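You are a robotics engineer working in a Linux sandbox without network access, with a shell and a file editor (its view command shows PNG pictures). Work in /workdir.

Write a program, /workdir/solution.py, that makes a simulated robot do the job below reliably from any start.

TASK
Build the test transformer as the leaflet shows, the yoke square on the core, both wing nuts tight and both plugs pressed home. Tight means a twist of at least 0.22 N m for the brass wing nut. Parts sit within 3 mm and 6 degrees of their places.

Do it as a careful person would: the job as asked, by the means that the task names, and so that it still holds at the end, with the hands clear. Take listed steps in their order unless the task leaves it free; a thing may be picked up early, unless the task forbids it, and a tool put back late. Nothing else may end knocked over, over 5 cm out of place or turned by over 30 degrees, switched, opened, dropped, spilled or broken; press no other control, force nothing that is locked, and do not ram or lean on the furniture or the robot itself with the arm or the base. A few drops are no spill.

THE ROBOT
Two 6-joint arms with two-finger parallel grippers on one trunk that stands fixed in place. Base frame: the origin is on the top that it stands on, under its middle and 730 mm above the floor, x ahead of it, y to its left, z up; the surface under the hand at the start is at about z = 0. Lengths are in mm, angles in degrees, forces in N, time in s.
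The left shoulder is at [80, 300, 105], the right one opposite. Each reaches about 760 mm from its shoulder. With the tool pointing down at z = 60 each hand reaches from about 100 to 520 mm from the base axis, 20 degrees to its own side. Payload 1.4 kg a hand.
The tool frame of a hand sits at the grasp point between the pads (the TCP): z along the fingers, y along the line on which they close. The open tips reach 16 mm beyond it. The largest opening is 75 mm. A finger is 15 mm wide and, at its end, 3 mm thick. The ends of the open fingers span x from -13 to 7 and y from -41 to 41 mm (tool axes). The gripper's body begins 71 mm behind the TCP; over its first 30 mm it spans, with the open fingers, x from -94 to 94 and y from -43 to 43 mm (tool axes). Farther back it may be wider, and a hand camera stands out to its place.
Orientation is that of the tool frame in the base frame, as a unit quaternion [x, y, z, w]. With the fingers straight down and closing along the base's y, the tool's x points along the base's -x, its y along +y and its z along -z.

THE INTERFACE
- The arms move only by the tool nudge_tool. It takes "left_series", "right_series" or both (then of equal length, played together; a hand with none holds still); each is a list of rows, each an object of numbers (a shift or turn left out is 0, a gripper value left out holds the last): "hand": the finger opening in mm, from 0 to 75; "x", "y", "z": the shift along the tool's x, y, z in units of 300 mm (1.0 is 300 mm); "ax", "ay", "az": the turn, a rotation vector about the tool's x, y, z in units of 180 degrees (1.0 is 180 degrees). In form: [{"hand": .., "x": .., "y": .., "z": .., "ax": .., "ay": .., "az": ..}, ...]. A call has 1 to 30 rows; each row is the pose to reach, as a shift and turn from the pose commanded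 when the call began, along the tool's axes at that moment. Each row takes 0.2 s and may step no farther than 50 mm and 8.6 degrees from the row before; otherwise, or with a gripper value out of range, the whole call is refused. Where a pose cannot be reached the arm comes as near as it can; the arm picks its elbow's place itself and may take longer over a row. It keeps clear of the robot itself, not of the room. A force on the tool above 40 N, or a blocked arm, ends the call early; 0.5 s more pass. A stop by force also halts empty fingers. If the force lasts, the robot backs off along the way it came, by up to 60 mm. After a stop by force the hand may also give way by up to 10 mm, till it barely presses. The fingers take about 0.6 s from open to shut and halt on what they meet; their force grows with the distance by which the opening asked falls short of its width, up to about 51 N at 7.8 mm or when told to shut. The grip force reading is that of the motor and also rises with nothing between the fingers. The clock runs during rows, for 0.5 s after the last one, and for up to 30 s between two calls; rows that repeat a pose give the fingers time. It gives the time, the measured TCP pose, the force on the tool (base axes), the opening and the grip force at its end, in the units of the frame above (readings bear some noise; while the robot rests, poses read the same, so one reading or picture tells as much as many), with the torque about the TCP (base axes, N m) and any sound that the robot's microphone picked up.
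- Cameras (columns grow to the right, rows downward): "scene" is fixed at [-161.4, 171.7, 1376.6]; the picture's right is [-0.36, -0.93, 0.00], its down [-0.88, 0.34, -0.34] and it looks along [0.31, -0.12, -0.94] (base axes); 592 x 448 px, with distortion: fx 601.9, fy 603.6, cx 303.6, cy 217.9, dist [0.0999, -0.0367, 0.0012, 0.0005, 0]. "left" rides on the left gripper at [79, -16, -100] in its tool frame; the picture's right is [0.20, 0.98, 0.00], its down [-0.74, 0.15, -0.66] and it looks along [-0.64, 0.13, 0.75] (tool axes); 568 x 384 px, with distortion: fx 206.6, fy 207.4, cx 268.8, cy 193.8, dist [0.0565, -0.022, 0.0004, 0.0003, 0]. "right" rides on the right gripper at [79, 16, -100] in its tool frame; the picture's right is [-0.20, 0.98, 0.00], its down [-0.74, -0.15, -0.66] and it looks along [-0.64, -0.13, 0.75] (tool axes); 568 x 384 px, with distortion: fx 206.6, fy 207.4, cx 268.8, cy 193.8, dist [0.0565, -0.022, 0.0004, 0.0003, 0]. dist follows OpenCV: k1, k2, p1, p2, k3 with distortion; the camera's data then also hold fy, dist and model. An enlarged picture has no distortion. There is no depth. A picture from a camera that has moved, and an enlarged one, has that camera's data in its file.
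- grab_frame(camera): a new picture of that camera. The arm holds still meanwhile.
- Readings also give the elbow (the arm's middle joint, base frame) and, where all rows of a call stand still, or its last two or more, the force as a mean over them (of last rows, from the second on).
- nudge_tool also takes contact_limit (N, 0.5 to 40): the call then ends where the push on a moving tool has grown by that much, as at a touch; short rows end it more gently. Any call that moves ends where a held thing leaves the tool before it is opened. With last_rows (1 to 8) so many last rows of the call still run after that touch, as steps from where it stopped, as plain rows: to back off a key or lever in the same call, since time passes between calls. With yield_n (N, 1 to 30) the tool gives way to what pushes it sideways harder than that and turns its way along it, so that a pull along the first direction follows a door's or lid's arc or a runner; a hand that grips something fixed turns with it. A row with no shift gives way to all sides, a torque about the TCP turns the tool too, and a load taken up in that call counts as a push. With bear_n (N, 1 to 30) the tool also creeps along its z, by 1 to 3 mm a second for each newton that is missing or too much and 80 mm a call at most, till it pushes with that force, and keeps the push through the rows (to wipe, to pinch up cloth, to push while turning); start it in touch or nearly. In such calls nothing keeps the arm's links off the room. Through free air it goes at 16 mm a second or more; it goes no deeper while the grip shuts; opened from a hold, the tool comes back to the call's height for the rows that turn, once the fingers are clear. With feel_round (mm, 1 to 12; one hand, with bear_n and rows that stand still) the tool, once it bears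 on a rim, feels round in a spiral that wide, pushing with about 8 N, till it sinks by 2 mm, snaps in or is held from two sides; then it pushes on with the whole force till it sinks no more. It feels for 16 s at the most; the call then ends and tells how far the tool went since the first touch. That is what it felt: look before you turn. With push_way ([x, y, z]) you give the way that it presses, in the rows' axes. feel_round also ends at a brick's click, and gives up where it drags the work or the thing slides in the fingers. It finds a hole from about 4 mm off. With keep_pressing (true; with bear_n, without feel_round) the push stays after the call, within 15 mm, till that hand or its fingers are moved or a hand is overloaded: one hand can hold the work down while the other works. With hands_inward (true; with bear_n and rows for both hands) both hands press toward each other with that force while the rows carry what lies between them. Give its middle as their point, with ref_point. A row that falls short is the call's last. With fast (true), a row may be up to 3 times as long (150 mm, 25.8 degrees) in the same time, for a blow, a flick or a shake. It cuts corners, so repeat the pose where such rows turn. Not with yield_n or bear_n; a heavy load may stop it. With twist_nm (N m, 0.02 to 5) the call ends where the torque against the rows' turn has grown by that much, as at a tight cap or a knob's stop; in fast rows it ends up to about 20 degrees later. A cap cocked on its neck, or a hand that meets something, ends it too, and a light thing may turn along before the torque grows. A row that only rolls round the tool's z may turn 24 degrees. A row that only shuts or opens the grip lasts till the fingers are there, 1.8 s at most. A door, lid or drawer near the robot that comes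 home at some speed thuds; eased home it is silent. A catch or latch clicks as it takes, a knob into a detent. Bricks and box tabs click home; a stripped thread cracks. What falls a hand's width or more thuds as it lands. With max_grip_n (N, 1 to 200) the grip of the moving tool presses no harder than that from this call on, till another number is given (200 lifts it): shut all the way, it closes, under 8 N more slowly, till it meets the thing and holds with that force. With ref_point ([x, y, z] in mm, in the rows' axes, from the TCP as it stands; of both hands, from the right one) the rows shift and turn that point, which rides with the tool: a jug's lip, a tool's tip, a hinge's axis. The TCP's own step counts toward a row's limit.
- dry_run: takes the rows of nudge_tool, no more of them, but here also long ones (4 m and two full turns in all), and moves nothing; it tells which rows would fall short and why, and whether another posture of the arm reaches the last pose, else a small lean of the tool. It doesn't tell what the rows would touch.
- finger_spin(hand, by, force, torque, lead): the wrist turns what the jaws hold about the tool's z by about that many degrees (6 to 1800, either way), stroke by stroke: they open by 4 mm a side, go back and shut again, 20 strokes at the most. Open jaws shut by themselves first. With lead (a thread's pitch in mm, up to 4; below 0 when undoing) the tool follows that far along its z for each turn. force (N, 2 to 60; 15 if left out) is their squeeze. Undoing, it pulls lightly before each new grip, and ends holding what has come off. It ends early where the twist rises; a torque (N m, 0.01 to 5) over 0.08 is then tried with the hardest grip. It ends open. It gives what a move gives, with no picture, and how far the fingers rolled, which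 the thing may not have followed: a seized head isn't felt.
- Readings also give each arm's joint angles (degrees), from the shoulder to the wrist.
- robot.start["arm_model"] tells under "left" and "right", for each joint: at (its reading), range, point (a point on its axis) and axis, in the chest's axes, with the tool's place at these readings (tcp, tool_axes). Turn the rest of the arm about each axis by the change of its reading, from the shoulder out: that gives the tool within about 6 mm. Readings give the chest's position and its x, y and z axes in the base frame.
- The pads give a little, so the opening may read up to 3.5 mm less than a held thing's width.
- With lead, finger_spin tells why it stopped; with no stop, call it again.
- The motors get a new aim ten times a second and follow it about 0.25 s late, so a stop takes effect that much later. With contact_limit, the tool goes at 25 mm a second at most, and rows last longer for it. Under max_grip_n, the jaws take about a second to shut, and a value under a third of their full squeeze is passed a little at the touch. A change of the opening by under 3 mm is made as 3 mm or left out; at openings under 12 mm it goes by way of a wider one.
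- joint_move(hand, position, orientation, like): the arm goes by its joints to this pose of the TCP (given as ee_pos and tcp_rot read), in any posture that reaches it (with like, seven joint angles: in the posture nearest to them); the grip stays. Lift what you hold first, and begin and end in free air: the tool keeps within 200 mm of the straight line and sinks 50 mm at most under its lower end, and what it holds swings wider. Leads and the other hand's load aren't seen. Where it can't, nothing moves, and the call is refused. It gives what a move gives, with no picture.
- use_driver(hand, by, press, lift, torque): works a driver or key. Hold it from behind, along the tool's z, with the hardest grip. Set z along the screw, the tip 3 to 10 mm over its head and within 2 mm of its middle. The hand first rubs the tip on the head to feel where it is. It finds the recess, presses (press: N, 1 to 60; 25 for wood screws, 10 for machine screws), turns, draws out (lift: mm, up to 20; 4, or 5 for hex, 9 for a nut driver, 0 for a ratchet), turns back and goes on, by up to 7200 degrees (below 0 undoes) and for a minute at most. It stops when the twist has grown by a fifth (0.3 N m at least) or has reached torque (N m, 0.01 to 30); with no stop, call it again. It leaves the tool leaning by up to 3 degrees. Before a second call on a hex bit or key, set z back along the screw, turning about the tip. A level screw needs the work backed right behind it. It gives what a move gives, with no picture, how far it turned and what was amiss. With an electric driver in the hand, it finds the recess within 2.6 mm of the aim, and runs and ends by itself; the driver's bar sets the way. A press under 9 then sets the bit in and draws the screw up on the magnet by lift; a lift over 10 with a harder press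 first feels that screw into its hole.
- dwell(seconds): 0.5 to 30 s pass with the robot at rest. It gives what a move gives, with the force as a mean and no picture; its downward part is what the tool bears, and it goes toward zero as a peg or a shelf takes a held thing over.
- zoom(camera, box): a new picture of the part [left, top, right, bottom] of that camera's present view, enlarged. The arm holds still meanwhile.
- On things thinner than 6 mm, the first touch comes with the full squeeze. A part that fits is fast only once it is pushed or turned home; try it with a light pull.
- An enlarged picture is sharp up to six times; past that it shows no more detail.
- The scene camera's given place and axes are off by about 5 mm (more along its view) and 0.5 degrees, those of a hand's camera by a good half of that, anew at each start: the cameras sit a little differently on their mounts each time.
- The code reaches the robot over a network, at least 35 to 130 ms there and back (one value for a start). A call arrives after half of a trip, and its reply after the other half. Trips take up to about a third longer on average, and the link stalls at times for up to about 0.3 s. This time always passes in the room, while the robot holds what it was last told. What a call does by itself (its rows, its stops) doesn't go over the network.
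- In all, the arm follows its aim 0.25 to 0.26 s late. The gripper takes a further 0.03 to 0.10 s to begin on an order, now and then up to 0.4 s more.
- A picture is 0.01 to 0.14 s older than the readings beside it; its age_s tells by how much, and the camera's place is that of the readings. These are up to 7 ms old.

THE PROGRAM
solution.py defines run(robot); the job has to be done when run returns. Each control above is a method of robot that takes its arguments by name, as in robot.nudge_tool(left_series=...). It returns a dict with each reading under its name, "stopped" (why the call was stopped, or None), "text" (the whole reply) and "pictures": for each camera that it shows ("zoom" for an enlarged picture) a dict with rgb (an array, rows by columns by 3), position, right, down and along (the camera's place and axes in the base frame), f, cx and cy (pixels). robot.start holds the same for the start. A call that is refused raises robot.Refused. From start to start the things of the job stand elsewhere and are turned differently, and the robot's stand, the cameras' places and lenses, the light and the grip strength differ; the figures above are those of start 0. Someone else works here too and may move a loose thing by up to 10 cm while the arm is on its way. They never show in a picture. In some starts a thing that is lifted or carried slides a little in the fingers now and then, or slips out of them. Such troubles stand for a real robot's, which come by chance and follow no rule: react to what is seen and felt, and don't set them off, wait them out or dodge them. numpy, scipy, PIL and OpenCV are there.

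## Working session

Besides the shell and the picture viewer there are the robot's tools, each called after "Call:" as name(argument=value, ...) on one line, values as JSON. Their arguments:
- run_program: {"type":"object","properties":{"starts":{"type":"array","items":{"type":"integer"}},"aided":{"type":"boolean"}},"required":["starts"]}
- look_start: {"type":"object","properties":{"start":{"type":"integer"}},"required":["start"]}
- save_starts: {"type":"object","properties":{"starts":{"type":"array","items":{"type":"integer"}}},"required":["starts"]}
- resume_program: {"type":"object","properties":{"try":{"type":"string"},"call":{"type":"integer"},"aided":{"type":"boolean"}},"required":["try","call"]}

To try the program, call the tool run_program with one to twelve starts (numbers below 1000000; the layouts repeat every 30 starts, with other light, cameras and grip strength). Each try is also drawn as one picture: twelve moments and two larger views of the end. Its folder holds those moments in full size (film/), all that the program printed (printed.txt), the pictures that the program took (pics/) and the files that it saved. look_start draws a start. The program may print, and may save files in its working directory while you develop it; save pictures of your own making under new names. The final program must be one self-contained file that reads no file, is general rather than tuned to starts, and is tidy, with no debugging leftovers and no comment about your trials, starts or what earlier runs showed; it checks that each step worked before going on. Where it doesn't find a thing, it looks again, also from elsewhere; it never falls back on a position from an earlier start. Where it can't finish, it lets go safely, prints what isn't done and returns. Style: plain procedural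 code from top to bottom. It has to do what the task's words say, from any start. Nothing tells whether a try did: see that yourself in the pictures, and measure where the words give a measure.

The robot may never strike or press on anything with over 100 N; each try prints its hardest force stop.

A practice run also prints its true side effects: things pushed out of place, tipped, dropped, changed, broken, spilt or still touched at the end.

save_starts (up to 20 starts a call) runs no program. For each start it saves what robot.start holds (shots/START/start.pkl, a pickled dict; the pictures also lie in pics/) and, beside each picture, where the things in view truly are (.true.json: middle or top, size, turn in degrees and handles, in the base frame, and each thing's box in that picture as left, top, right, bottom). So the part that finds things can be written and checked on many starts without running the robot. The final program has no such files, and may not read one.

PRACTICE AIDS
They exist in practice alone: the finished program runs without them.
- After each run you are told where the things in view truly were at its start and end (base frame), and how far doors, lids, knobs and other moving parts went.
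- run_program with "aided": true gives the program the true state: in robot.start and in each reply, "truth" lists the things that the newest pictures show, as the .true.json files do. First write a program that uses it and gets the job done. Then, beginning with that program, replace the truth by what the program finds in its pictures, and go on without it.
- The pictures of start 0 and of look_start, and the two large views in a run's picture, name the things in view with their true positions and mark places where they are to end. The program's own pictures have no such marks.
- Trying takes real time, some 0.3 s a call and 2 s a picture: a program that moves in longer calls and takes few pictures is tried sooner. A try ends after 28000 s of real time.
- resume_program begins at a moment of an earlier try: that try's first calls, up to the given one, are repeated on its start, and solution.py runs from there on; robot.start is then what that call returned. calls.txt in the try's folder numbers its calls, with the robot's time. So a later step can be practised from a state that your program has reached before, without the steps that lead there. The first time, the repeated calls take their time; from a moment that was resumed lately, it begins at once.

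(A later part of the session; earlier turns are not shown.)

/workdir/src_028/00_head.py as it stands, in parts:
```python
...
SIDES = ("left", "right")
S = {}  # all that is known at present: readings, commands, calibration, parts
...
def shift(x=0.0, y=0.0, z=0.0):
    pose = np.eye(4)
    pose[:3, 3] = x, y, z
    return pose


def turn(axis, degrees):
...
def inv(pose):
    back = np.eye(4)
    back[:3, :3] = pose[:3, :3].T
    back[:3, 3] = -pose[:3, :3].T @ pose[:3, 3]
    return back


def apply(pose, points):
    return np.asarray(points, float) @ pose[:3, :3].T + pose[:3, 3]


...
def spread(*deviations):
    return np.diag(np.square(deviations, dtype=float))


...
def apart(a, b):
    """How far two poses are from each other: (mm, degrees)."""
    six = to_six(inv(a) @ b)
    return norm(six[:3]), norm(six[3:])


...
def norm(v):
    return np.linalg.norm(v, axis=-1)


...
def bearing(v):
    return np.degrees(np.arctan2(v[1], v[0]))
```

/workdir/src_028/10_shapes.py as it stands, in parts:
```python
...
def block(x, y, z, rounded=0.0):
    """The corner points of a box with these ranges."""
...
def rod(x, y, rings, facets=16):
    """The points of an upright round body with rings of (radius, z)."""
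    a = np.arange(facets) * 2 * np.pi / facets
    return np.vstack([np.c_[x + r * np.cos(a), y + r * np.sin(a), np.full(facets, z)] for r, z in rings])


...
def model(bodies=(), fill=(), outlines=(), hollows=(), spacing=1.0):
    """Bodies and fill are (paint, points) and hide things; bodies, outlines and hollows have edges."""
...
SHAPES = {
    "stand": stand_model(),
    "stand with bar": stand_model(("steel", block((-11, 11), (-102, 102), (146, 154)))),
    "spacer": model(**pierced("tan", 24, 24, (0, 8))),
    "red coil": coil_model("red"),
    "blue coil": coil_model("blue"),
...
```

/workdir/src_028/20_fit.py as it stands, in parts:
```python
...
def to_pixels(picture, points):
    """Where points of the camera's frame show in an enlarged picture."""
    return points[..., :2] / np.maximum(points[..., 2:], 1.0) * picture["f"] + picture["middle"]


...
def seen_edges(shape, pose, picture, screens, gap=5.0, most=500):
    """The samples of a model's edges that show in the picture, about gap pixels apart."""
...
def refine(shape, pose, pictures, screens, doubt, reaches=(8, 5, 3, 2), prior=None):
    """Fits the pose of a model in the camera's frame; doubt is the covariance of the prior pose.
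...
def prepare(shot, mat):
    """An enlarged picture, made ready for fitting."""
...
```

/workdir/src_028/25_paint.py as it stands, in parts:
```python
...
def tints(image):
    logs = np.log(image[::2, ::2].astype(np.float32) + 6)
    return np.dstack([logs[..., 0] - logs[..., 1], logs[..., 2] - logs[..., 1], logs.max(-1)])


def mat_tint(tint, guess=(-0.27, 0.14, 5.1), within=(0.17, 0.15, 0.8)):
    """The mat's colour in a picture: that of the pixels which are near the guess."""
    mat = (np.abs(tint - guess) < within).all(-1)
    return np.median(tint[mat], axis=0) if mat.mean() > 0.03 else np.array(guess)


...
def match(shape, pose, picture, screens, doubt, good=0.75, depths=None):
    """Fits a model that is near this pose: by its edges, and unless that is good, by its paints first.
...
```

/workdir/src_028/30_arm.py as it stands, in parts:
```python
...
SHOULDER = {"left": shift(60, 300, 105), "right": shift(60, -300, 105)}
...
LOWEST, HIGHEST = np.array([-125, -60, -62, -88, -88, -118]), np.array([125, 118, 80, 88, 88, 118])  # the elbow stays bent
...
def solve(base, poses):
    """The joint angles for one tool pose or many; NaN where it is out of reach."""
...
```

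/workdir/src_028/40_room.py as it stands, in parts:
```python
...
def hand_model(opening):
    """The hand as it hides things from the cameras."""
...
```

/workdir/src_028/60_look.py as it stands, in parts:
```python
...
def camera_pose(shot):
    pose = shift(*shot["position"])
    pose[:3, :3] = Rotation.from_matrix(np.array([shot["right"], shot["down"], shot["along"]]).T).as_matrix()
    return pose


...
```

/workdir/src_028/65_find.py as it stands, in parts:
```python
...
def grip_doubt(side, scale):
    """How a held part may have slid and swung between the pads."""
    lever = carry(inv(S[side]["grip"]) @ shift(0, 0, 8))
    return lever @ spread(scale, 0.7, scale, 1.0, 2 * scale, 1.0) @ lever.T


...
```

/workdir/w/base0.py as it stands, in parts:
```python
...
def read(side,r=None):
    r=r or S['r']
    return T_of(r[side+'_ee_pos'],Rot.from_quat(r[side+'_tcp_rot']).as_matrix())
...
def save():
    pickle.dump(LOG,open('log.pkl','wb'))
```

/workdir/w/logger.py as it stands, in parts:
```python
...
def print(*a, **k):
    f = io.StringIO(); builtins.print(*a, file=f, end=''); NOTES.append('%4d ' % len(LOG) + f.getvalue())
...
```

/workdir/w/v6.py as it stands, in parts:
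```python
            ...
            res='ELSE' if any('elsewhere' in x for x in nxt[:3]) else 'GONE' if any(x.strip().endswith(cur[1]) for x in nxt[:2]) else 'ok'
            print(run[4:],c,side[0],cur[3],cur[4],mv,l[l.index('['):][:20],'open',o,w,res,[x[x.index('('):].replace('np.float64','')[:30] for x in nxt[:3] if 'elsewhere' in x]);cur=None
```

```bash
cd /workdir; grep -l "SNAP over bridging" runs/0*/notes.txt </dev/null | tr '\n' ' '; f=$(grep -l "SNAP over bridging" runs/02*/notes.txt </dev/null | tail -1); echo; echo $f; grep -n -B8 -A24 "SNAP over bridging" $f </dev/null | head -70
```

```text
runs/013_start1/notes.txt runs/013_start10/notes.txt runs/013_start11/notes.txt runs/013_start12/notes.txt runs/013_start16/notes.txt runs/013_start4/notes.txt runs/013_start6/notes.txt runs/013_start7/notes.txt runs/013_start9/notes.txt runs/015_start11/notes.txt runs/015_start12/notes.txt runs/015_start13/notes.txt runs/015_start15/notes.txt runs/015_start16/notes.txt runs/015_start18/notes.txt runs/015_start3/notes.txt runs/015_start4/notes.txt runs/015_start7/notes.txt runs/016_start32/notes.txt runs/016_start38/notes.txt runs/016_start39/notes.txt runs/016_start40/notes.txt runs/016_start44/notes.txt runs/016_start47/notes.txt runs/016_start51/notes.txt runs/018_start112/notes.txt runs/018_start49/notes.txt runs/018_start50/notes.txt runs/018_start53/notes.txt runs/018_start56/notes.txt runs/018_start57/notes.txt runs/018_start59/notes.txt runs/018_start61/notes.txt runs/018_start65/notes.txt runs/018_start66/notes.txt runs/018_start76/notes.txt runs/020_start101/notes.txt runs/020_start102/notes.txt runs/020_start103/notes.txt runs/020_start115/notes.txt runs/020_start118/notes.txt runs/020_start86/notes.txt runs/020_start90/notes.txt runs/020_start93/notes.txt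 runs/020_start94/notes.txt runs/020_start96/notes.txt runs/020_start97/notes.txt runs/021_start100/notes.txt runs/021_start104/notes.txt runs/021_start106/notes.txt runs/021_start107/notes.txt runs/021_start111/notes.txt runs/021_start113/notes.txt runs/021_start114/notes.txt runs/021_start142/notes.txt runs/021_start91/notes.txt runs/021_start92/notes.txt runs/021_start98/notes.txt runs/021_start99/notes.txt 
runs/021_start99/notes.txt
349- 364  735.9 search bridging plug met 0.95 like 0.83 seen 1.00 n 93
350- 366  740.3 see bridging plug met 0.91 like 0.81 seen 1.00 n 155
351- 367    at part [ 0.2  -0.18 -0.01  0.18  0.1   0.14] -0.1
352- 368    closed bridging plug 31.2 of 32
353- 370  745.0 held bridging plug met 0.93 like 0.82 seen 0.94 n 118
354- 370    moved in hand [ 0.5 -0.3 -0.9 -0.1  0.1 -0.2]
355- 373  753.6 held bridging plug met 0.98 like 0.58 seen 0.95 n 122
356- 373    moved in hand [ 0.2  0.   0.  -0.2 -0.8 -0.1]
357: 373 SNAP over bridging plug t 753.6
358- 374  753.6 stand met 0.86 like 0.54 seen 0.51 n 260
359- 375  753.6 pair bridging plug met 0.98 like 0.77 seen 0.95 n 98
360- 375  753.6 pair red coil met 0.99 like 0.70 seen 0.18 n 126
361- 375    dab 0 miss [ 1.    0.56 20.08 -0.12  1.37 -0.17] height 20.2 entry 8
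362- 377  756.9 pair bridging plug met 0.97 like 0.83 seen 0.93 n 87
363- 377  756.9 pair red coil met 0.89 like 0.70 seen 0.11 n 64
364- 377    dab 1 miss [-0.58 -0.18  2.7   1.05 -1.34  0.16] height 3.0 entry 8
365- 379  758.6 pair bridging plug met 0.76 like 0.84 seen 0.94 n 86
366- 379  758.6 pair red coil met 0.89 like 0.68 seen 0.10 n 62
367- 379    pushed in 4 [-0.24  0.91  1.61  0.56  0.84 -0.04] [ 1.4 -0.3  3.2] read 1.5
368- 381  760.1 pair bridging plug met 0.75 like 0.87 seen 0.93 n 89
369- 381  760.1 pair red coil met 0.87 like 0.40 seen 0.03 n 67
370- 381    pushed in 8 [-6.33  0.17 -4.07  0.01  5.57  0.29] [ 2.4 -2.6  7.1] read -3.9
371- 386  765.4 pair bridging plug met 0.90 like 0.80 seen 0.99 n 112
372- 386  765.4 pair red coil met 0.82 like 0.73 seen 0.13 n 133
373- 386    plug stands [-0.02 -0.24  5.28  0.46  0.54  0.1 ]
374- 389  774.3 SETTLE left True [ 0.01  0.01  0.01 -0.01 -0.09  0.02]
375- 391  777.9 see bridging plug met 0.98 like 0.87 seen 0.96 n 121
376- 391 SNAP press bridging plug t 777.9
377- 393    press 5 [-0.34  0.73  0.46  0.03  0.2  -0.16] [ 0.2 -0.4  4.9]
378- 394    press 10 [-1.56  0.12 -0.62  0.18  0.43 -0.36] [ 2.7 -0.9 11.1]
379- 395    press 14 [-1.91  1.44 -2.27  0.36  0.65 -0.08] [ 0.3 -0.7 14.2]
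380- 396 HEARD heard: snap
381- 396    press 19 [-3.52  0.85 -7.09  0.76  0.8  -0.34] [-0.1  0.9 16.8]
```

```bash
cd /workdir; cat > w/stripe2.py <<'EOF'
import sys,pickle,json,glob,re
exec(''.join(open(f).read() for f in sorted(glob.glob('/workdir/src_028/*.py'))))
from PIL import Image
np.set_printoptions(precision=1,suppress=True,linewidth=200)
pins = [("brass", rod(0, y, [(1.88, 0), (1.88, -14), (1.1, -15)])) for y in (-9.5, 9.5)]
old=SHAPES['bridging plug']
new=model([("dark", block((-6.5, 6.5), (-16, 16), (0, 26), 2)), *pins], hollows=[block((-1.15,1.15),(-10.1,10.1),(25,26))], spacing=0.8)
def zooms(run):
    calls=[l.split() for l in open('runs/%s/calls.txt'%run) if l.split()[3]=='zoom']
    fs=sorted(glob.glob('runs/%s/pics/*_zoom.json'%run),key=lambda f:int(f.split('/')[-1].split('_')[0]))
    return {int(c[0]):f for c,f in zip(calls,fs)}
def load(f,mat):
    shot=json.load(open(f));shot['rgb']=np.array(Image.open(f[:-4]+'png').convert('RGB'))
    return prepare(shot,mat)
def draw(pic,items):
    im=pic['image'].astype(np.uint8).copy()
    for shape,pose,col in items:
        e=seen_edges(shape,pose,pic,[],3.0,3000)
        for p in to_pixels(pic,apply(pose,e[:,:3]))+0.5: cv2.circle(im,tuple(int(v) for v in p),1,col,-1)
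    return im
if __name__=='__main__':
  runs=[f.split('/')[1] for f in sorted(glob.glob('runs/0[12]*/notes.txt')) if f[5:8] in sys.argv[1].split(',') and 'SNAP over bridging' in open(f).read()]
  ims=[];tot={}
  for run in runs:
    notes=open('runs/%s/notes.txt'%run).read().split('\n');Z=zooms(run)
    i=[k for k,l in enumerate(notes) if 'SNAP over bridging' in l][0];n=int(notes[i].split()[0])
    S.update(pickle.load(open('runs/%s/state_%d.pkl'%(run,n),'rb')))
    side=[s for s in SIDES if S[s]['holds']][0];arm=S[side];back=inv(arm['mount'])
    screens=[(hand_model(round(arm['width'])),back,1.5)]
    cs=[n]+[int(l.split()[0]) for l in notes[i:i+9] if 'pair bridging' in l][:2]
    for c in cs:
        if c not in Z: continue
        pic=load(Z[c],arm['mat']);P=back@arm['grip']
        ref=refine(new,P,[pic],screens,grip_doubt(side,1.5),(16,11,8,5,3,2));out=[]
        for nm,shape in(('old',old),('new',new)):
            for scale,d in((2,(0,0,0)),(6,(0,0,0)),(2,(1.5,-1.5,4)),(2,(-1.5,1.5,-4)),(6,(3,3,-10)),(6,(-3,-3,10))):
                pad=shift(0,0,8);g=pad@shift(d[0],0,d[1])@turn('y',d[2])@inv(pad)@arm['mount']@ref['pose']
                f=match(shape,back@g,pic,screens,grip_doubt(side,scale),0.75)
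                a=apart(f['pose'],ref['pose']);tip=norm(apply(f['pose'],(0,0,-15))-apply(ref['pose'],(0,0,-15)))
                out.append(a[1]);tot.setdefault(nm,[]).append((a[1],tip,f['worth'],f['met']))
        print(run,c,'w',round(arm['width']),'ref met %.2f'%ref['met'],'vs state %.1f'%apart(ref['pose'],P)[1],np.array(out[:6]),np.array(out[6:]),flush=True)
        if c==n: ims.append(cv2.resize(draw(pic,[(new,ref['pose'],(0,255,0))]),(378,256),interpolation=cv2.INTER_AREA))
  for nm,v in tot.items():
    v=np.array(v);print(nm,len(v),'>3deg',(v[:,0]>3).sum(),'>6deg',(v[:,0]>6).sum(),'tip>1.5',(v[:,1]>1.5).sum(),'worth mean/min %.2f %.2f'%(v[:,2].mean(),v[:,2].min()))
  while len(ims)%4: ims.append(0*ims[0])
  Image.fromarray(np.vstack([np.hstack(ims[k:k+4]) for k in range(0,len(ims),4)])).save(sys.argv[2])
EOF
export OMP_NUM_THREADS=1 OPENBLAS_NUM_THREADS=1
(timeout 500 python3 w/stripe2.py 021 w/a.png > w/s1.txt 2>&1 &) ; timeout 500 python3 w/stripe2.py 020 w/b.png > w/s2.txt 2>&1; sleep 15; cat w/s1.txt w/s2.txt
```

```text
Traceback (most recent call last):
  File "/workdir/w/stripe2.py", line 46, in <module>
    Image.fromarray(np.vstack([np.hstack(ims[k:k+4]) for k in range(0,len(ims),4)])).save(sys.argv[2])
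                    ~~~~~~~~~^^^^^^^^^^^^^^^^^^^^^^^^^^^^^^^^^^^^^^^^^^^^^^^^^^^^^^
ValueError: need at least one array to concatenate
Traceback (most recent call last):
  File "/workdir/w/stripe2.py", line 46, in <module>
    Image.fromarray(np.vstack([np.hstack(ims[k:k+4]) for k in range(0,len(ims),4)])).save(sys.argv[2])
                    ~~~~~~~~~^^^^^^^^^^^^^^^^^^^^^^^^^^^^^^^^^^^^^^^^^^^^^^^^^^^^^^
ValueError: need at least one array to concatenate
```

```bash
cd /workdir; ls runs/021_start99 | head -30; ls runs/021_start99/pics | wc -l;  for r in runs/0[12]*; do n=$(ls $r/pics 2>/dev/null | wc -l); [ $n -gt 10 ] && echo -n "$r:$n "; done; df -h /workdir | tail -1
```

```text
calls.txt
film.png
log.pkl
notes.txt
printed.txt
solution.py
state_103.pkl
state_115.pkl
state_124.pkl
state_138.pkl
state_148.pkl
state_157.pkl
state_168.pkl
state_177.pkl
state_189.pkl
state_198.pkl
state_210.pkl
state_224.pkl
state_235.pkl
state_277.pkl
state_285.pkl
state_303.pkl
state_313.pkl
state_354.pkl
state_362.pkl
state_373.pkl
state_391.pkl
state_399.pkl
state_414.pkl
state_426.pkl
0
runs/022_start200:366 runs/022_start201:350 runs/022_start202:362 runs/022_start203:370 runs/022_start204:472 runs/022_start205:360 runs/022_start206:382 runs/022_start207:370 runs/022_start208:382 runs/022_start209:372 runs/022_start210:370 runs/022_start211:374 runs/023_start212:334 runs/023_start213:328 runs/023_start214:376 runs/023_start215:426 runs/023_start216:354 runs/023_start217:368 runs/023_start218:350 runs/023_start219:348 runs/023_start220:392 runs/025_start221:418 runs/025_start222:188 runs/025_start223:372 runs/025_start224:350 runs/025_start225:426 runs/025_start226:408 runs/025_start227:324 runs/025_start228:368 runs/025_start229:358 runs/025_start242:336 runs/025_start245:386 runs/025_start250:344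 runs/027_start222:176 runs/028_start251:386 runs/028_start252:410 runs/028_start253:356 runs/028_start254:380 runs/028_start255:392 runs/028_start256:404 runs/028_start257:364 runs/028_start258:396 runs/028_start259:526 runs/028_start260:360 runs/028_start261:348 runs/028_start262:346 /dev/vda        252G  7.9G   74G  10% /ls: cannot access 'runs/021_start99/pics': No such file or directory
```

```bash
cd /workdir; cat > w/stripe3.py <<'EOF'
exec(open('w/stripe2.py').read().split("if __name__")[0])
st=pickle.load(open('runs/027_start222/state_205.pkl','rb'));S.update(st)
def mount(s):
    M=shift(79,-16*s,-100);M[:3,:3]=Rotation.from_matrix(np.array([[.2*s,.98,0],[-.74,.15*s,-.66],[-.64,.13*s,.75]]).T).as_matrix();return M
def stripe(pic):
    g=pic['image'].min(-1);top=cv2.morphologyEx(g,cv2.MORPH_TOPHAT,np.ones((35,35),np.uint8))
    n,lab,stats,_=cv2.connectedComponentsWithStats((top>55).astype(np.uint8))
    for k in range(1,n):
        if 250<stats[k,4]<5000:
            pts=np.argwhere(lab==k)[:,::-1].astype(np.float32);(c,(w,h),a)=cv2.minAreaRect(pts)
            L,W=max(w,h),min(w,h)
            if L>55 and 5<L/max(W,1)<16 and stats[k,4]>0.7*w*h:
                ring=cv2.dilate((lab==k).astype(np.uint8),np.ones((15,15),np.uint8))-cv2.dilate((lab==k).astype(np.uint8),np.ones((7,7),np.uint8))
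                if np.percentile(pic['image'].max(-1)[ring>0],90)<0.62*np.median(g[lab==k]):
                    a=np.radians(a+(90 if h>w else 0));d=np.array([np.cos(a),np.sin(a)])*L/2
                    return np.array([c+d,c-d])
out=[]
for run in sorted(r.split('/')[1] for r in glob.glob('runs/02[2358]_*'))[int(sys.argv[1])::2]:
    Z=zooms(run);mat=mat_tint(tints(np.array(Image.open('runs/%s/pics/000_left.png'%run).convert('RGB'))));got=[]
    for c in sorted(Z)[len(Z)*3//5:]:
        shot=json.load(open(Z[c]))
        if shot['f']<600: continue
        pic=load(Z[c],mat);e=stripe(pic)
        if e is None: continue
        C=camera_pose(shot);rays=np.c_[(e-pic['middle'])/pic['f'],[1,1]]@C[:3,:3].T;rays/=-rays[:,2:]
        h=20.2/norm(rays[0]-rays[1]);p=C[:3,3]+h*rays.mean(0);d=rays[0]-rays[1]
        P=inv(C)@shift(*p)@turn('z',bearing(d[:2])-90)@shift(0,0,-26)
        for side,s in(('left',1),('right',-1)):
            T=C@inv(mount(s));q=solve(SHOULDER[side],T);g=mount(s)@P;m=apply(g,(0,0,15))
            if np.isfinite(q).all() and (q>LOWEST-4).all() and (q<HIGHEST+4).all() and abs(m[1])<7 and abs(m[0])<14 and -8<m[2]<19 and p[2]>128:
                w=31 if abs(g[1,1])>0.7 else 12
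                screens=[(hand_model(w),inv(mount(s)),2.5)]
                f=max((refine(new,P@shift(0,0,26)@turn('y',a)@shift(0,0,-26),[pic],screens,spread(3,3,3,4,4,3),(16,11,8,5,3,2)) for a in(-6,0,6)),key=lambda f:f['met'])
                if f['met']>0.7: out.append((run,c,Z[c],mat,side,mount(s),w,f['pose'],f['met']));got.append((c,w,round(f['met'],2)))
                break
    print(run,got,flush=True)
pickle.dump(out,open('w/heldplugs%s.pkl'%sys.argv[1],'wb'))
EOF
export OMP_NUM_THREADS=1 OPENBLAS_NUM_THREADS=1
(timeout 500 python3 w/stripe3.py 0 > w/s1.txt 2>&1 &) ; timeout 500 python3 w/stripe3.py 1 > w/s2.txt 2>&1; sleep 8; cat w/s1.txt w/s2.txt | sed 's/np.float64//g'
```

```text
022_start200 [(390, 31, (0.88)), (392, 31, (0.92)), (394, 31, (0.88)), (396, 31, (0.98)), (398, 31, (0.9)), (400, 31, (0.93)), (402, 31, (0.96)), (404, 31, (0.93)), (406, 31, (0.95))]
022_start202 [(381, 31, (0.77)), (383, 31, (0.81)), (385, 31, (0.87)), (387, 31, (0.94)), (389, 31, (0.95)), (391, 31, (0.94)), (393, 31, (0.93)), (395, 31, (0.89)), (397, 31, (0.84))]
022_start204 []
022_start206 [(423, 31, (0.76)), (425, 31, (0.92)), (427, 31, (0.78)), (429, 31, (0.97)), (431, 31, (0.95)), (433, 31, (0.94))]
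022_start208 [(450, 31, (0.94)), (452, 31, (0.97)), (454, 31, (0.97)), (456, 31, (0.94)), (458, 31, (0.99)), (460, 31, (0.99))]
022_start210 [(391, 31, (0.9)), (393, 31, (0.96)), (395, 31, (0.97)), (397, 31, (0.95)), (399, 31, (0.88)), (401, 31, (0.91)), (403, 31, (0.93))]
023_start212 [(359, 31, (0.96)), (361, 31, (0.9)), (363, 31, (0.93)), (365, 31, (0.89)), (366, 31, (0.88)), (367, 31, (0.87)), (369, 31, (0.92)), (371, 31, (0.94)), (373, 31, (0.92))]
023_start214 [(414, 31, (0.97)), (416, 31, (0.98)), (418, 31, (0.9)), (420, 31, (0.94)), (422, 31, (0.9))]
023_start216 [(381, 31, (0.73)), (383, 31, (0.87)), (385, 31, (0.89)), (387, 31, (0.89)), (389, 31, (0.89))]
023_start218 [(373, 31, (0.75)), (375, 31, (0.92)), (377, 31, (0.95)), (379, 31, (0.95)), (381, 31, (0.95)), (383, 31, (0.96))]
023_start220 [(368, 31, (0.79)), (370, 31, (0.85)), (372, 31, (0.95)), (374, 31, (0.92)), (375, 31, (0.96)), (376, 31, (0.94)), (378, 31, (0.89)), (380, 31, (0.84)), (382, 31, (0.84)), (384, 31, (0.8))]
025_start222 []
025_start224 [(408, 31, (0.94)), (410, 31, (0.96)), (412, 31, (0.85)), (414, 31, (0.95)), (416, 31, (0.89)), (418, 31, (0.88))]
025_start226 [(428, 31, (0.91)), (430, 31, (0.93)), (432, 31, (0.9)), (433, 31, (0.86)), (434, 31, (0.89)), (436, 31, (0.85)), (438, 31, (0.86)), (440, 31, (0.92)), (442, 31, (0.9)), (444, 31, (0.88))]
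025_start228 []
025_start242 [(370, 31, (0.95)), (372, 31, (0.96)), (374, 31, (0.97)), (376, 31, (0.98))]
025_start250 [(368, 31, (0.92)), (370, 31, (0.96)), (372, 31, (0.93)), (374, 31, (0.92)), (376, 31, (0.88)), (378, 31, (0.86)), (380, 31, (0.89))]
028_start252 [(377, 31, (0.84)), (379, 31, (0.87))]
028_start254 [(445, 31, (0.93)), (447, 31, (0.93)), (449, 31, (0.81)), (451, 31, (0.84)), (453, 31, (0.86)), (455, 31, (0.84))]
028_start256 [(456, 31, (0.85)), (458, 31, (0.86)), (460, 31, (0.9)), (462, 31, (0.8)), (464, 31, (0.8))]
028_start258 [(500, 31, (0.9)), (502, 31, (0.93)), (504, 31, (0.99)), (506, 31, (0.97)), (508, 31, (0.97)), (510, 31, (0.97))]
028_start260 [(426, 31, (0.82)), (428, 31, (0.88)), (430, 31, (0.89)), (432, 31, (0.8)), (434, 31, (0.83)), (436, 31, (0.84))]
028_start262 [(378, 31, (0.96)), (380, 31, (0.94)), (382, 31, (0.86)), (384, 31, (0.81)), (386, 31, (0.85)), (388, 31, (0.83))]
022_start201 []
022_start203 [(422, 31, (0.9)), (424, 31, (0.89)), (426, 31, (0.83)), (428, 31, (0.82))]
022_start205 [(391, 31, (0.92)), (393, 31, (0.91)), (395, 31, (0.86)), (397, 31, (0.84)), (399, 31, (0.84))]
022_start207 [(442, 31, (0.96)), (444, 31, (0.99)), (446, 31, (0.96)), (448, 31, (0.99)), (450, 31, (0.99)), (452, 31, (0.97))]
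022_start209 [(408, 31, (0.94)), (410, 31, (0.97)), (412, 31, (0.88)), (414, 31, (0.91)), (416, 31, (0.93))]
022_start211 [(429, 31, (0.97)), (431, 31, (0.95)), (433, 31, (0.96)), (435, 31, (0.92)), (437, 31, (0.91))]
023_start213 [(364, 31, (0.97)), (366, 31, (0.98)), (368, 31, (0.98)), (370, 31, (1.0)), (372, 31, (0.98)), (374, 31, (0.99)), (376, 31, (1.0)), (378, 31, (0.94))]
023_start215 [(405, 31, (0.98)), (407, 31, (0.94)), (409, 31, (0.94)), (411, 31, (0.71)), (413, 31, (0.7)), (415, 31, (0.73)), (417, 31, (0.74)), (496, 31, (0.93)), (498, 31, (0.96)), (500, 31, (0.9)), (502, 31, (0.96)), (504, 31, (0.91)), (506, 31, (0.9))]
023_start217 [(430, 31, (0.95)), (432, 31, (0.97)), (434, 31, (0.81)), (436, 31, (0.91)), (438, 31, (0.84))]
023_start219 [(381, 31, (0.92)), (383, 31, (0.93)), (385, 31, (0.93)), (387, 31, (0.86)), (389, 31, (0.93))]
025_start221 [(476, 31, (0.92)), (478, 31, (0.98)), (480, 31, (0.97)), (482, 31, (0.99)), (484, 31, (0.99)), (486, 31, (0.91))]
025_start223 [(400, 31, (0.79)), (402, 31, (0.81)), (404, 31, (0.88)), (408, 31, (0.81)), (410, 31, (0.89)), (412, 31, (0.83)), (414, 31, (0.81))]
025_start225 [(490, 31, (0.97)), (492, 31, (0.99)), (494, 31, (0.93)), (496, 31, (0.94)), (498, 31, (1.0)), (500, 31, (1.0)), (502, 31, (1.0)), (504, 31, (0.99))]
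025_start227 [(384, 31, (0.96)), (386, 31, (0.96)), (388, 31, (0.97)), (390, 31, (0.97)), (392, 31, (0.99)), (394, 31, (0.99)), (396, 31, (0.99)), (398, 31, (0.99))]
025_start229 [(394, 31, (0.91)), (396, 31, (0.91)), (398, 31, (0.9)), (400, 31, (0.93)), (402, 31, (0.92)), (404, 31, (0.86)), (406, 31, (0.9))]
025_start245 [(419, 31, (0.95)), (421, 31, (0.98)), (423, 31, (0.96)), (425, 31, (0.94)), (427, 31, (0.9)), (429, 31, (0.9))]
028_start251 [(434, 31, (0.95)), (436, 31, (0.95)), (438, 31, (0.94)), (440, 31, (0.97)), (442, 31, (0.96)), (444, 31, (0.99)), (446, 31, (0.99)), (448, 31, (0.98))]
028_start253 [(382, 31, (0.76)), (384, 31, (1.0)), (386, 31, (1.0)), (388, 31, (0.93)), (390, 31, (1.0)), (392, 31, (1.0)), (394, 31, (1.0))]
028_start255 [(406, 31, (0.8)), (408, 31, (0.9)), (410, 31, (0.99)), (412, 31, (1.0)), (414, 31, (0.78)), (416, 31, (0.83)), (418, 31, (0.81)), (420, 31, (0.85)), (422, 31, (0.96))]
028_start257 [(434, 31, (0.8)), (436, 31, (0.97)), (438, 31, (0.97)), (440, 31, (0.99)), (442, 31, (0.96)), (444, 31, (0.97))]
028_start259 [(539, 31, (0.84)), (541, 31, (0.88))]
028_start261 []
```

```bash
cd /workdir; cat > w/stripe4.py <<'EOF'
exec(open('w/stripe2.py').read().split("if __name__")[0])
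st=pickle.load(open('runs/027_start222/state_205.pkl','rb'));S.update(st)
tot={};count={}
for run,c,f,mat,side,M,w,P,met in pickle.load(open('w/heldplugs%s.pkl'%sys.argv[1],'rb')):
    count[run]=count.get(run,0)+1
    if count[run]>4: continue
    pic=load(f,mat);back=inv(M);screens=[(hand_model(w),back,2.5)];S[side]['grip']=M@P;out=[]
    for nm,shape in(('old',old),('new',new)):
        for scale,d in((2,(0,0,0)),(6,(0,0,0)),(2,(1.5,-1.5,4)),(2,(-1.5,1.5,-4)),(6,(3,3,-10)),(6,(-3,-3,10))):
            pad=shift(0,0,8);g=pad@shift(d[0],0,d[1])@turn('y',d[2])@inv(pad)@M@P
            fit=match(shape,back@g,pic,screens,grip_doubt(side,scale),0.75)
            a=apart(fit['pose'],P);tip=norm(apply(fit['pose'],(0,0,-15))-apply(P,(0,0,-15)))
            out.append(a[1]);tot.setdefault((nm,scale),[]).append((a[1],tip,fit['worth'],fit['met']))
    if max(out)>4: print(run,c,'%.2f'%met,np.array(out[:6]),np.array(out[6:]),flush=True)
for nm,v in tot.items():
    v=np.array(v);print(nm,len(v),'>3deg',(v[:,0]>3).sum(),'>6deg',(v[:,0]>6).sum(),'tip>2',(v[:,1]>2).sum(),'worth mean/min %.2f %.2f'%(v[:,2].mean(),v[:,2].min()))
EOF
export OMP_NUM_THREADS=1 OPENBLAS_NUM_THREADS=1
(timeout 500 python3 w/stripe4.py 0 > w/s1.txt 2>&1 &) ; timeout 500 python3 w/stripe4.py 1 > w/s2.txt 2>&1; sleep 8; cat w/s1.txt w/s2.txt
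```

```text
022_start200 390 0.88 [ 0.3  0.3  0.5  1.2  0.3 13. ] [0.2 0.3 0.2 0.6 0.3 2.2]
022_start200 392 0.92 [0.2 0.3 0.6 1.1 0.2 4. ] [ 0.2  0.2  0.2  0.6  0.2 17.4]
022_start200 396 0.98 [ 0.4  0.4  0.7  0.2 10.8  0.4] [0.3 0.4 0.3 0.6 7.7 0.4]
022_start202 381 0.77 [ 0.5 14.9  4.7  1.8 20.6  9.7] [ 1.   7.1  4.9  0.9 18.1  7.1]
022_start202 383 0.81 [ 0.4 10.5  4.7  1.9 21.6 10. ] [1.3 7.1 5.2 1.  7.1 7.1]
022_start202 385 0.87 [ 0.2  1.2  1.3  1.5  1.3 17.8] [0.1 0.1 0.2 0.3 3.5 0.1]
022_start206 423 0.76 [0.1 0.2 3.4 0.7 0.1 6.2] [0.1 2.7 2.6 4.1 2.5 2.7]
022_start206 425 0.92 [0.6 0.5 3.6 5.8 1.1 7.7] [0.9 0.9 2.2 0.2 1.7 0. ]
022_start206 429 0.97 [0.4 0.4 3.5 4.7 3.9 5.4] [0.2 0.2 2.1 0.2 0.2 2.1]
022_start208 450 0.94 [ 0.   0.   0.2  1.6  3.9 10.9] [0.  0.  0.1 0.9 0.1 6.1]
022_start208 452 0.97 [ 0.1  0.1  0.4  1.5  0.1 10.9] [ 0.   0.   0.1  0.1  0.  30.1]
022_start210 391 0.90 [ 1.1  1.1  1.2  0.6 20.3 11. ] [ 0.2 15.6  0.1  0.3 16.9  0.2]
022_start210 393 0.96 [ 0.7  0.7  1.3  0.2 12.4 17.9] [ 0.3  0.3  0.2  0.6 11.4 15.6]
022_start210 395 0.97 [ 0.1  0.1  0.2  0.3  0.1 11.9] [0.  0.1 0.1 0.1 9.8 9.8]
022_start210 397 0.95 [ 0.4  0.4  0.1  0.6  0.4 18. ] [ 0.1  0.1  0.1  0.2  0.1 14.6]
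023_start212 359 0.96 [ 0.2  0.2  0.3  0.6 17.7 18.4] [ 0.   0.   0.1  0.1 14.5 14.5]
023_start212 361 0.90 [ 3.5 17.7  4.   1.   1.4 18. ] [ 0.3  0.2  0.1  0.2  0.3 14.4]
023_start212 363 0.93 [ 0.2  0.2  1.1  6.1  0.4 18. ] [ 0.   0.1  0.2  0.2  3.9 14.3]
023_start212 365 0.89 [0.1 0.2 0.4 0.7 7.8 0.1] [0.1 0.1 0.1 0.2 8.7 0.1]
023_start214 416 0.98 [ 0.1  0.1  0.2  0.6  0.1 18.6] [0.1 0.1 0.1 0.2 0.1 0.1]
023_start214 418 0.90 [ 0.1  0.2  1.5  3.1  1.4 18.6] [ 0.   0.   1.   0.4  0.  14. ]
023_start214 420 0.94 [ 0.3 18.4  1.   0.5  1.  18.5] [ 0.3  0.3  0.8  0.2  0.2 14.1]
023_start216 381 0.73 [0.1 0.1 0.4 1.6 0.1 2. ] [ 0.2  0.2  0.2  0.2  0.2 20.2]
023_start216 383 0.87 [ 0.2  0.3  0.3  1.8  0.2 11. ] [ 0.   0.   0.4  0.1  0.  20.1]
023_start220 368 0.79 [ 1.1  1.1  0.7  2.6 18.9 19.1] [ 0.1  0.1  0.1  0.2 13.5  8.7]
023_start220 370 0.85 [ 0.3  0.3 10.3  1.2 17.2 17.3] [ 0.2  0.2  0.3  0.4 20.7  0.2]
023_start220 372 0.95 [ 0.4  0.4  0.2  0.6 10.1 11.2] [0.1 0.1 0.1 0.2 6.2 9.4]
023_start220 374 0.92 [ 0.2  0.2  0.1  0.3 13.1 18.4] [ 0.1  0.1  0.1  0.1 12.1  6.2]
025_start224 408 0.94 [ 0.7  0.7 19.   0.7  0.8 13.3] [0.6 0.6 0.4 0.6 0.6 5.8]
025_start224 410 0.96 [ 0.2  0.4 18.5  0.8 10.3 16.9] [ 0.1  0.1  0.2  0.3  2.6 10.2]
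025_start224 412 0.85 [ 0.4  0.5  3.1  1.1  0.5 11.9] [ 0.1  0.1  0.2  0.2  0.1 10.7]
025_start226 428 0.91 [ 2.4  0.8  2.   0.9  0.8 18.3] [ 0.   0.2  0.1  0.5  0.2 14.5]
025_start226 430 0.93 [ 0.3  0.3  0.3  3.7  2.6 13.2] [ 0.1  0.1  0.2  0.4  0.2 11.5]
025_start226 432 0.90 [0.5 0.6 0.4 1.2 0.7 3.2] [0.4 0.4 0.3 0.5 0.3 8.6]
025_start226 433 0.86 [0.5 0.5 0.4 0.8 0.6 3.3] [0.3 0.3 0.3 0.3 6.3 8.5]
025_start242 370 0.95 [ 0.2  0.2  0.4  0.9  0.5 19.2] [ 0.   0.1  0.1  0.2  0.1 15.6]
025_start242 374 0.97 [ 0.1  0.1  0.6  0.6  0.1 19.2] [0.1 0.1 0.1 0.2 0.1 0.1]
025_start242 376 0.98 [ 0.3  2.1  2.   1.8  1.8 18.5] [ 0.1  0.1  0.1  0.4  0.1 11.4]
025_start250 368 0.92 [ 0.3  0.3  0.3  0.4 27.9 19.1] [ 0.   0.   0.1  0.1 19.2 14.6]
025_start250 370 0.96 [ 0.3  0.3  0.2  0.5 22.6 18.8] [ 0.1  0.1  0.1  0.2 19.6 14.6]
025_start250 372 0.93 [ 0.2  0.2  0.1  0.4  8.7 10.9] [ 0.1  0.1  0.   0.2  3.2 10.4]
028_start252 377 0.84 [ 0.2  0.3  1.1  2.  20.6 11.4] [ 0.1  0.1  0.2  0.2 15.6  9.6]
028_start252 379 0.87 [ 0.2  0.4  0.9  0.9 13.  12. ] [ 0.   0.   0.2  0.2 15.9  9.6]
028_start254 445 0.93 [ 0.4  0.4  0.3  1.3  0.4 19. ] [0.2 0.2 0.2 0.3 0.2 0.2]
028_start254 447 0.93 [ 0.3  0.3  0.2  0.6  0.3 18.9] [0.2 0.2 0.2 0.3 0.2 0.2]
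028_start256 456 0.85 [ 0.8 18.1  0.9  0.8 13.3 18.4] [ 0.8  0.7  1.2  1.4 14.2 15.5]
028_start256 458 0.86 [ 0.4  2.8  2.8  1.4 11.7 18.1] [ 0.4  0.5  0.   0.7 14.3 15.7]
028_start256 460 0.90 [0.2 0.2 0.8 3.1 1.  0.2] [ 0.2  0.8  0.7  0.3  0.1 14.3]
028_start258 500 0.90 [ 7.1  5.5  4.7  7.9 11.6 13.8] [ 0.2  8.8  0.2  0.2  8.8 13.8]
028_start262 378 0.96 [ 0.2  0.1  0.4  0.4  1.7 18.2] [ 0.1  0.1  0.1  0.3  0.1 14.3]
028_start262 380 0.94 [ 0.5  0.6  0.3  0.9 17.3 18.2] [ 0.2  0.2  0.2  0.5 14.3 14.4]
028_start262 382 0.86 [ 0.2 17.5  1.6  1.   0.6 17.5] [0.1 0.1 0.1 0.3 0.2 0.1]
028_start262 384 0.81 [ 0.7  1.2  3.3  1.5  1.2 18.2] [0.2 0.2 0.3 0.4 0.3 0.1]
('old', 2) 234 >3deg 23 >6deg 6 tip>2 45 worth mean/min 0.84 0.42
('old', 6) 234 >3deg 81 >6deg 72 tip>2 86 worth mean/min 0.82 0.40
('new', 2) 234 >3deg 3 >6deg 0 tip>2 10 worth mean/min 0.85 0.49
('new', 6) 234 >3deg 66 >6deg 62 tip>2 74 worth mean/min 0.80 0.42
022_start203 422 0.90 [ 0.6  0.7  0.7  0.3  2.6 11.3] [0.7 0.6 0.8 0.4 0.6 0.7]
022_start203 424 0.89 [ 3.6  0.4  0.6  2.2  1.5 13.2] [0.4 0.4 0.4 0.4 0.4 0.4]
022_start205 391 0.92 [ 1.2  1.2  1.1  1.2  1.2 18.5] [1.  0.5 0.9 1.1 0.5 0.5]
022_start205 393 0.91 [ 0.2  0.2  3.9  1.2 10.1 18.5] [0.3 0.3 0.2 0.3 0.3 0.3]
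022_start205 395 0.86 [ 0.3 18.2  2.   1.   2.   0.4] [0.1 0.1 0.3 0.3 0.1 0.1]
022_start207 442 0.96 [0.1 2.2 3.7 3.6 5.8 2.1] [0.3 0.3 0.2 2.7 0.3 2.2]
022_start207 444 0.99 [0.2 0.2 0.3 0.3 3.2 5.3] [0.1 0.1 0.1 0.3 0.1 0.1]
022_start207 446 0.96 [0.1 0.1 3.2 5.1 4.9 9.7] [0.2 0.2 0.2 4.6 4.5 4.1]
022_start207 448 0.99 [ 0.1  0.1  3.1  5.   4.9 10.6] [0.2 0.2 0.1 4.5 0.2 0.2]
022_start209 408 0.94 [ 0.1  0.1  0.1  0.2  0.1 19. ] [ 0.1  0.   0.1  0.3  0.1 14.3]
022_start209 410 0.97 [ 0.2  0.2  0.1  0.4  0.2 18.7] [ 0.1  0.1  0.1  0.1  0.1 14.4]
022_start209 414 0.91 [ 0.4 18.5  1.1  1.1  1.1 18.5] [ 0.1  0.1  0.5  0.2  0.1 14.1]
022_start211 429 0.97 [0.1 0.1 0.2 0.1 0.1 7.2] [0.  0.  0.1 0.3 0.  8.3]
023_start213 364 0.97 [ 0.1  0.2  4.5  9.   8.6 10.6] [0.2 0.2 0.1 7.9 5.8 5.8]
023_start213 366 0.98 [ 0.1  0.2  4.5  8.9  5.9 10.6] [0.2 0.2 0.1 0.3 6.1 6. ]
023_start213 368 0.98 [ 0.1  1.4  4.5  8.9  5.9 10.5] [0.2 0.2 0.1 7.7 6.1 5.9]
023_start215 405 0.98 [ 0.1  0.1  0.3  0.7 25.4 11.2] [ 0.1  0.1  0.1  0.3 50.5  9.9]
023_start215 407 0.94 [ 0.1  0.2  0.6  0.6 25.  11.2] [ 0.   0.1  0.3  0.3 50.4  9.9]
023_start217 430 0.95 [0.1 0.1 0.2 0.9 7.  7.5] [ 0.   0.   0.1  0.1 15.9  7.3]
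023_start217 432 0.97 [ 3.6  0.1 19.2  1.3 10.4  7.7] [0.1 0.1 0.1 0.1 9.4 7.3]
023_start217 436 0.91 [ 0.7  0.8  2.4  2.7  2.5 12.7] [ 0.2  0.   0.1  0.4  0.  10.8]
023_start219 381 0.92 [0.5 0.4 0.4 0.6 0.5 8.3] [0.5 0.5 0.1 0.6 0.5 4.9]
023_start219 383 0.93 [ 0.3  0.2  0.3  0.3  0.2 17.1] [0.1 0.1 0.1 0.2 0.1 0.1]
023_start219 385 0.93 [ 0.4  0.5  1.1  0.6 17.1  3.1] [0.1 0.1 0.8 0.2 2.9 0.1]
023_start219 387 0.86 [ 0.5 17.2  0.3  2.2  2.6 18.5] [ 0.7  0.3  0.8  0.2  0.3 14.3]
025_start221 476 0.92 [0.1 0.2 0.1 1.5 0.1 9.4] [ 0.1  0.1  0.1  0.3  0.1 14.4]
025_start221 480 0.97 [ 0.1  0.4  0.5  0.1 12.6  0.5] [0.2 0.2 0.2 0.2 9.8 0.2]
025_start221 482 0.99 [ 0.2  0.2  0.4  0.1  0.2 25.7] [ 0.2  0.2  0.2  0.4  0.2 27.9]
025_start223 400 0.79 [1.4 1.4 6.1 1.9 5.8 6.5] [1.4 1.4 0.2 0.1 1.4 1.4]
025_start223 402 0.81 [0.7 1.8 3.9 2.4 6.1 6.4] [1.9 1.8 1.8 2.1 0.2 1.8]
025_start223 404 0.88 [0.1 0.1 4.6 0.3 0.1 5.7] [0.1 0.1 0.1 0.3 0.1 0.1]
025_start223 408 0.81 [0.1 0.1 4.3 0.2 0.1 7.5] [0.1 0.1 0.  0.2 0.1 0.1]
025_start227 386 0.96 [0.1 0.1 0.2 0.2 0.1 0.1] [ 0.   0.1  0.   0.2  0.1 15.7]
025_start229 394 0.91 [ 0.2  2.   2.   0.7  2.  18.6] [ 0.2  0.2  0.3  0.5  0.2 14.4]
025_start229 396 0.91 [ 0.2  0.2  0.8  1.5  0.1 18.1] [ 0.3  0.3  0.2  0.4  0.3 14.5]
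025_start229 398 0.90 [0.3 0.3 0.8 1.4 0.2 4. ] [ 0.1  0.2  0.2  0.4  3.1 14.1]
025_start229 400 0.93 [ 0.4  0.4  0.9  1.1  0.5 18.2] [ 0.1  0.2  0.1  0.2  0.1 13.9]
025_start245 419 0.95 [ 0.5  0.4  0.6  0.4  2.6 18.5] [ 0.1  0.1  0.2  0.2  8.8 14.9]
025_start245 421 0.98 [ 0.2  0.2 18.9  0.8 18.3 18.4] [ 0.2  0.1  0.1  0.2  7.3 14.9]
025_start245 423 0.96 [0.5 0.9 0.7 1.5 1.  0.3] [ 0.2  0.2  0.3  0.4  0.3 14.2]
025_start245 425 0.94 [ 0.9  1.1  0.4  1.3  1.1 18.1] [ 0.2  0.2  0.1  0.3  0.2 14.3]
028_start251 434 0.95 [ 0.2  0.2  0.5  1.6 15.6  0.2] [ 0.2  0.2  0.1  0.3 64.8  0.2]
028_start251 436 0.95 [ 0.2  0.2  0.2  1.7  8.2 15.7] [ 0.2  0.2  0.1  0.3 64.8  4. ]
028_start251 438 0.94 [2.7 8.3 3.6 2.  8.1 3.4] [0.1 6.9 0.1 0.8 3.6 0.8]
028_start251 440 0.97 [2.8 4.5 0.7 1.2 0.6 4.6] [0.3 4.2 0.1 0.7 4.4 4.2]
028_start253 382 0.76 [0.6 0.7 3.4 4.7 0.6 0.7] [0.3 0.4 0.1 0.5 0.5 4. ]
028_start253 388 0.93 [5.5 3.  0.5 5.3 5.5 0.4] [0.  0.  0.1 0.2 5.1 5.1]
028_start255 406 0.80 [0.1 0.2 3.3 1.9 9.6 7.2] [1.8 1.8 1.8 2.  1.8 1.8]
028_start255 408 0.90 [0.1 0.1 4.  0.1 0.1 9.4] [0.  0.1 0.1 0.1 1.8 0. ]
028_start255 410 0.99 [0.1 0.1 4.1 3.4 3.9 4.3] [0.  0.  1.2 0.1 0.  0. ]
028_start257 438 0.97 [ 0.2  0.2  0.6  0.6  0.2 13.7] [0.1 0.3 0.2 0.4 0.3 0.1]
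028_start259 539 0.84 [10.9 17.3 19.   1.  26.2 17.3] [ 1.2 14.7  0.   1.3 18.5  1.2]
028_start259 541 0.88 [10.7 18.4 18.9  1.1 27.3 18.3] [ 0.3 14.8  0.3  1.6 18.6 14.8]
('old', 2) 234 >3deg 36 >6deg 10 tip>2 55 worth mean/min 0.87 0.42
('old', 6) 234 >3deg 82 >6deg 60 tip>2 92 worth mean/min 0.85 0.36
('new', 2) 234 >3deg 5 >6deg 2 tip>2 12 worth mean/min 0.87 0.32
('new', 6) 234 >3deg 56 >6deg 38 tip>2 58 worth mean/min 0.84 0.32
```

```bash
cd /workdir; cat > w/stripe5.py <<'EOF'
exec(open('w/stripe2.py').read().split("if __name__")[0])
st=pickle.load(open('runs/027_start222/state_205.pkl','rb'));S.update(st)
tot={};count={}
plain=dict(new,paints=('dark','any','any'))
anyp=dict(new,paints=('dark','any','any'))
_judge=judge
def judge(fit,shape,picture,depths):
    f=_judge(fit,shape,picture,depths)
    if shape is anyp: f['worth']=f['met']*np.clip(0.7+0.4*f['like'],0,1)*min(1,f['count']/30)
    return f
for run,c,f,mat,side,M,w,P,met in pickle.load(open('w/heldplugs%s.pkl'%sys.argv[1],'rb')):
    count[run]=count.get(run,0)+1
    if count[run]>4: continue
    pic=load(f,mat);back=inv(M);screens=[(hand_model(w),back,2.5)];S[side]['grip']=M@P;out=[]
    for nm,shape in(('plain',plain),('edges',anyp)):
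        for scale,d in((2,(0,0,0)),(6,(0,0,0)),(2,(1.5,-1.5,4)),(2,(-1.5,1.5,-4)),(6,(3,3,-10)),(6,(-3,-3,10))):
            pad=shift(0,0,8);g=pad@shift(d[0],0,d[1])@turn('y',d[2])@inv(pad)@M@P
            fit=match(shape,back@g,pic,screens,grip_doubt(side,scale),0.75)
            a=apart(fit['pose'],P);tip=norm(apply(fit['pose'],(0,0,-15))-apply(P,(0,0,-15)))
            out.append(a[1]);tot.setdefault((nm,scale),[]).append((a[1],tip,fit['worth'],fit['met'],fit['like']))
    if max(np.array(out)[[0,1,2,3,6,7,8,9]])>4: print(run,c,'%.2f'%met,np.array(out[:6]),np.array(out[6:]),flush=True)
for nm,v in tot.items():
    v=np.array(v);print(nm,len(v),'>3deg',(v[:,0]>3).sum(),'>6deg',(v[:,0]>6).sum(),'tip>2',(v[:,1]>2).sum(),'worth mean/min %.2f %.2f'%(v[:,2].mean(),v[:,2].min()),'like min %.2f'%v[:,4].min(), 'met of wrong',np.percentile(v[v[:,0]>6,3],[10,50,90])*100 if (v[:,0]>6).any() else '', 'met of right',np.percentile(v[v[:,0]<2,3],[1,10,50])*100)
EOF
export OMP_NUM_THREADS=1 OPENBLAS_NUM_THREADS=1
(timeout 500 python3 w/stripe5.py 0 > w/s1.txt 2>&1 &) ; timeout 500 python3 w/stripe5.py 1 > w/s2.txt 2>&1; sleep 8; cat w/s1.txt w/s2.txt
```

```text
022_start202 381 0.77 [1.  7.1 4.9 0.9 7.2 7.1] [1.  7.1 4.9 0.9 7.2 7.1]
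022_start202 383 0.81 [1.3 7.1 5.2 1.  7.1 7.1] [1.3 5.1 5.2 1.  7.1 7.1]
022_start206 423 0.76 [0.1 2.7 2.6 4.1 2.5 2.7] [2.5 2.7 2.6 4.1 2.6 2.7]
028_start258 500 0.90 [ 0.2  8.8  0.2  0.2  8.8 13.8] [ 0.2  0.2  0.2  0.2  0.2 13.8]
022_start207 446 0.96 [0.2 0.2 0.2 4.6 4.5 4.1] [0.2 0.2 0.2 4.6 4.5 4.1]
022_start207 448 0.99 [0.2 0.2 0.1 4.5 0.2 0.2] [0.2 0.2 0.1 4.5 0.2 0.2]
023_start213 364 0.97 [0.2 0.2 0.1 7.9 5.8 5.8] [0.2 0.2 0.1 7.9 0.2 5.8]
023_start213 368 0.98 [0.2 0.2 0.1 7.7 6.1 5.9] [0.2 0.2 0.1 0.3 6.1 5.9]
028_start251 438 0.94 [0.1 6.9 0.1 0.8 6.9 0.8] [0.1 0.2 0.1 0.5 6.9 0.8]
028_start251 440 0.97 [ 0.3  4.6  0.1  0.7 10.8  4.2] [ 0.3  0.4  0.1  0.7 10.8  6.7]
('plain', 2) 234 >3deg 5 >6deg 2 tip>2 12 worth mean/min 0.89 0.32 like min -0.02 met of wrong [70.2 73.4 76.6] met of right [78.5 82.7 94.1]
('plain', 6) 234 >3deg 54 >6deg 39 tip>2 59 worth mean/min 0.85 0.32 like min 0.15 met of wrong [51.2 64.7 72.8] met of right [78.3 82.  93.8]
('edges', 2) 234 >3deg 4 >6deg 1 tip>2 10 worth mean/min 0.88 0.61 like min -0.06 met of wrong [77.4 77.4 77.4] met of right [78.7 83.2 94.1]
('edges', 6) 234 >3deg 50 >6deg 37 tip>2 55 worth mean/min 0.83 0.41 like min -0.02 met of wrong [51.4 63.2 74.5] met of right [78.6 82.3 93.8]
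```

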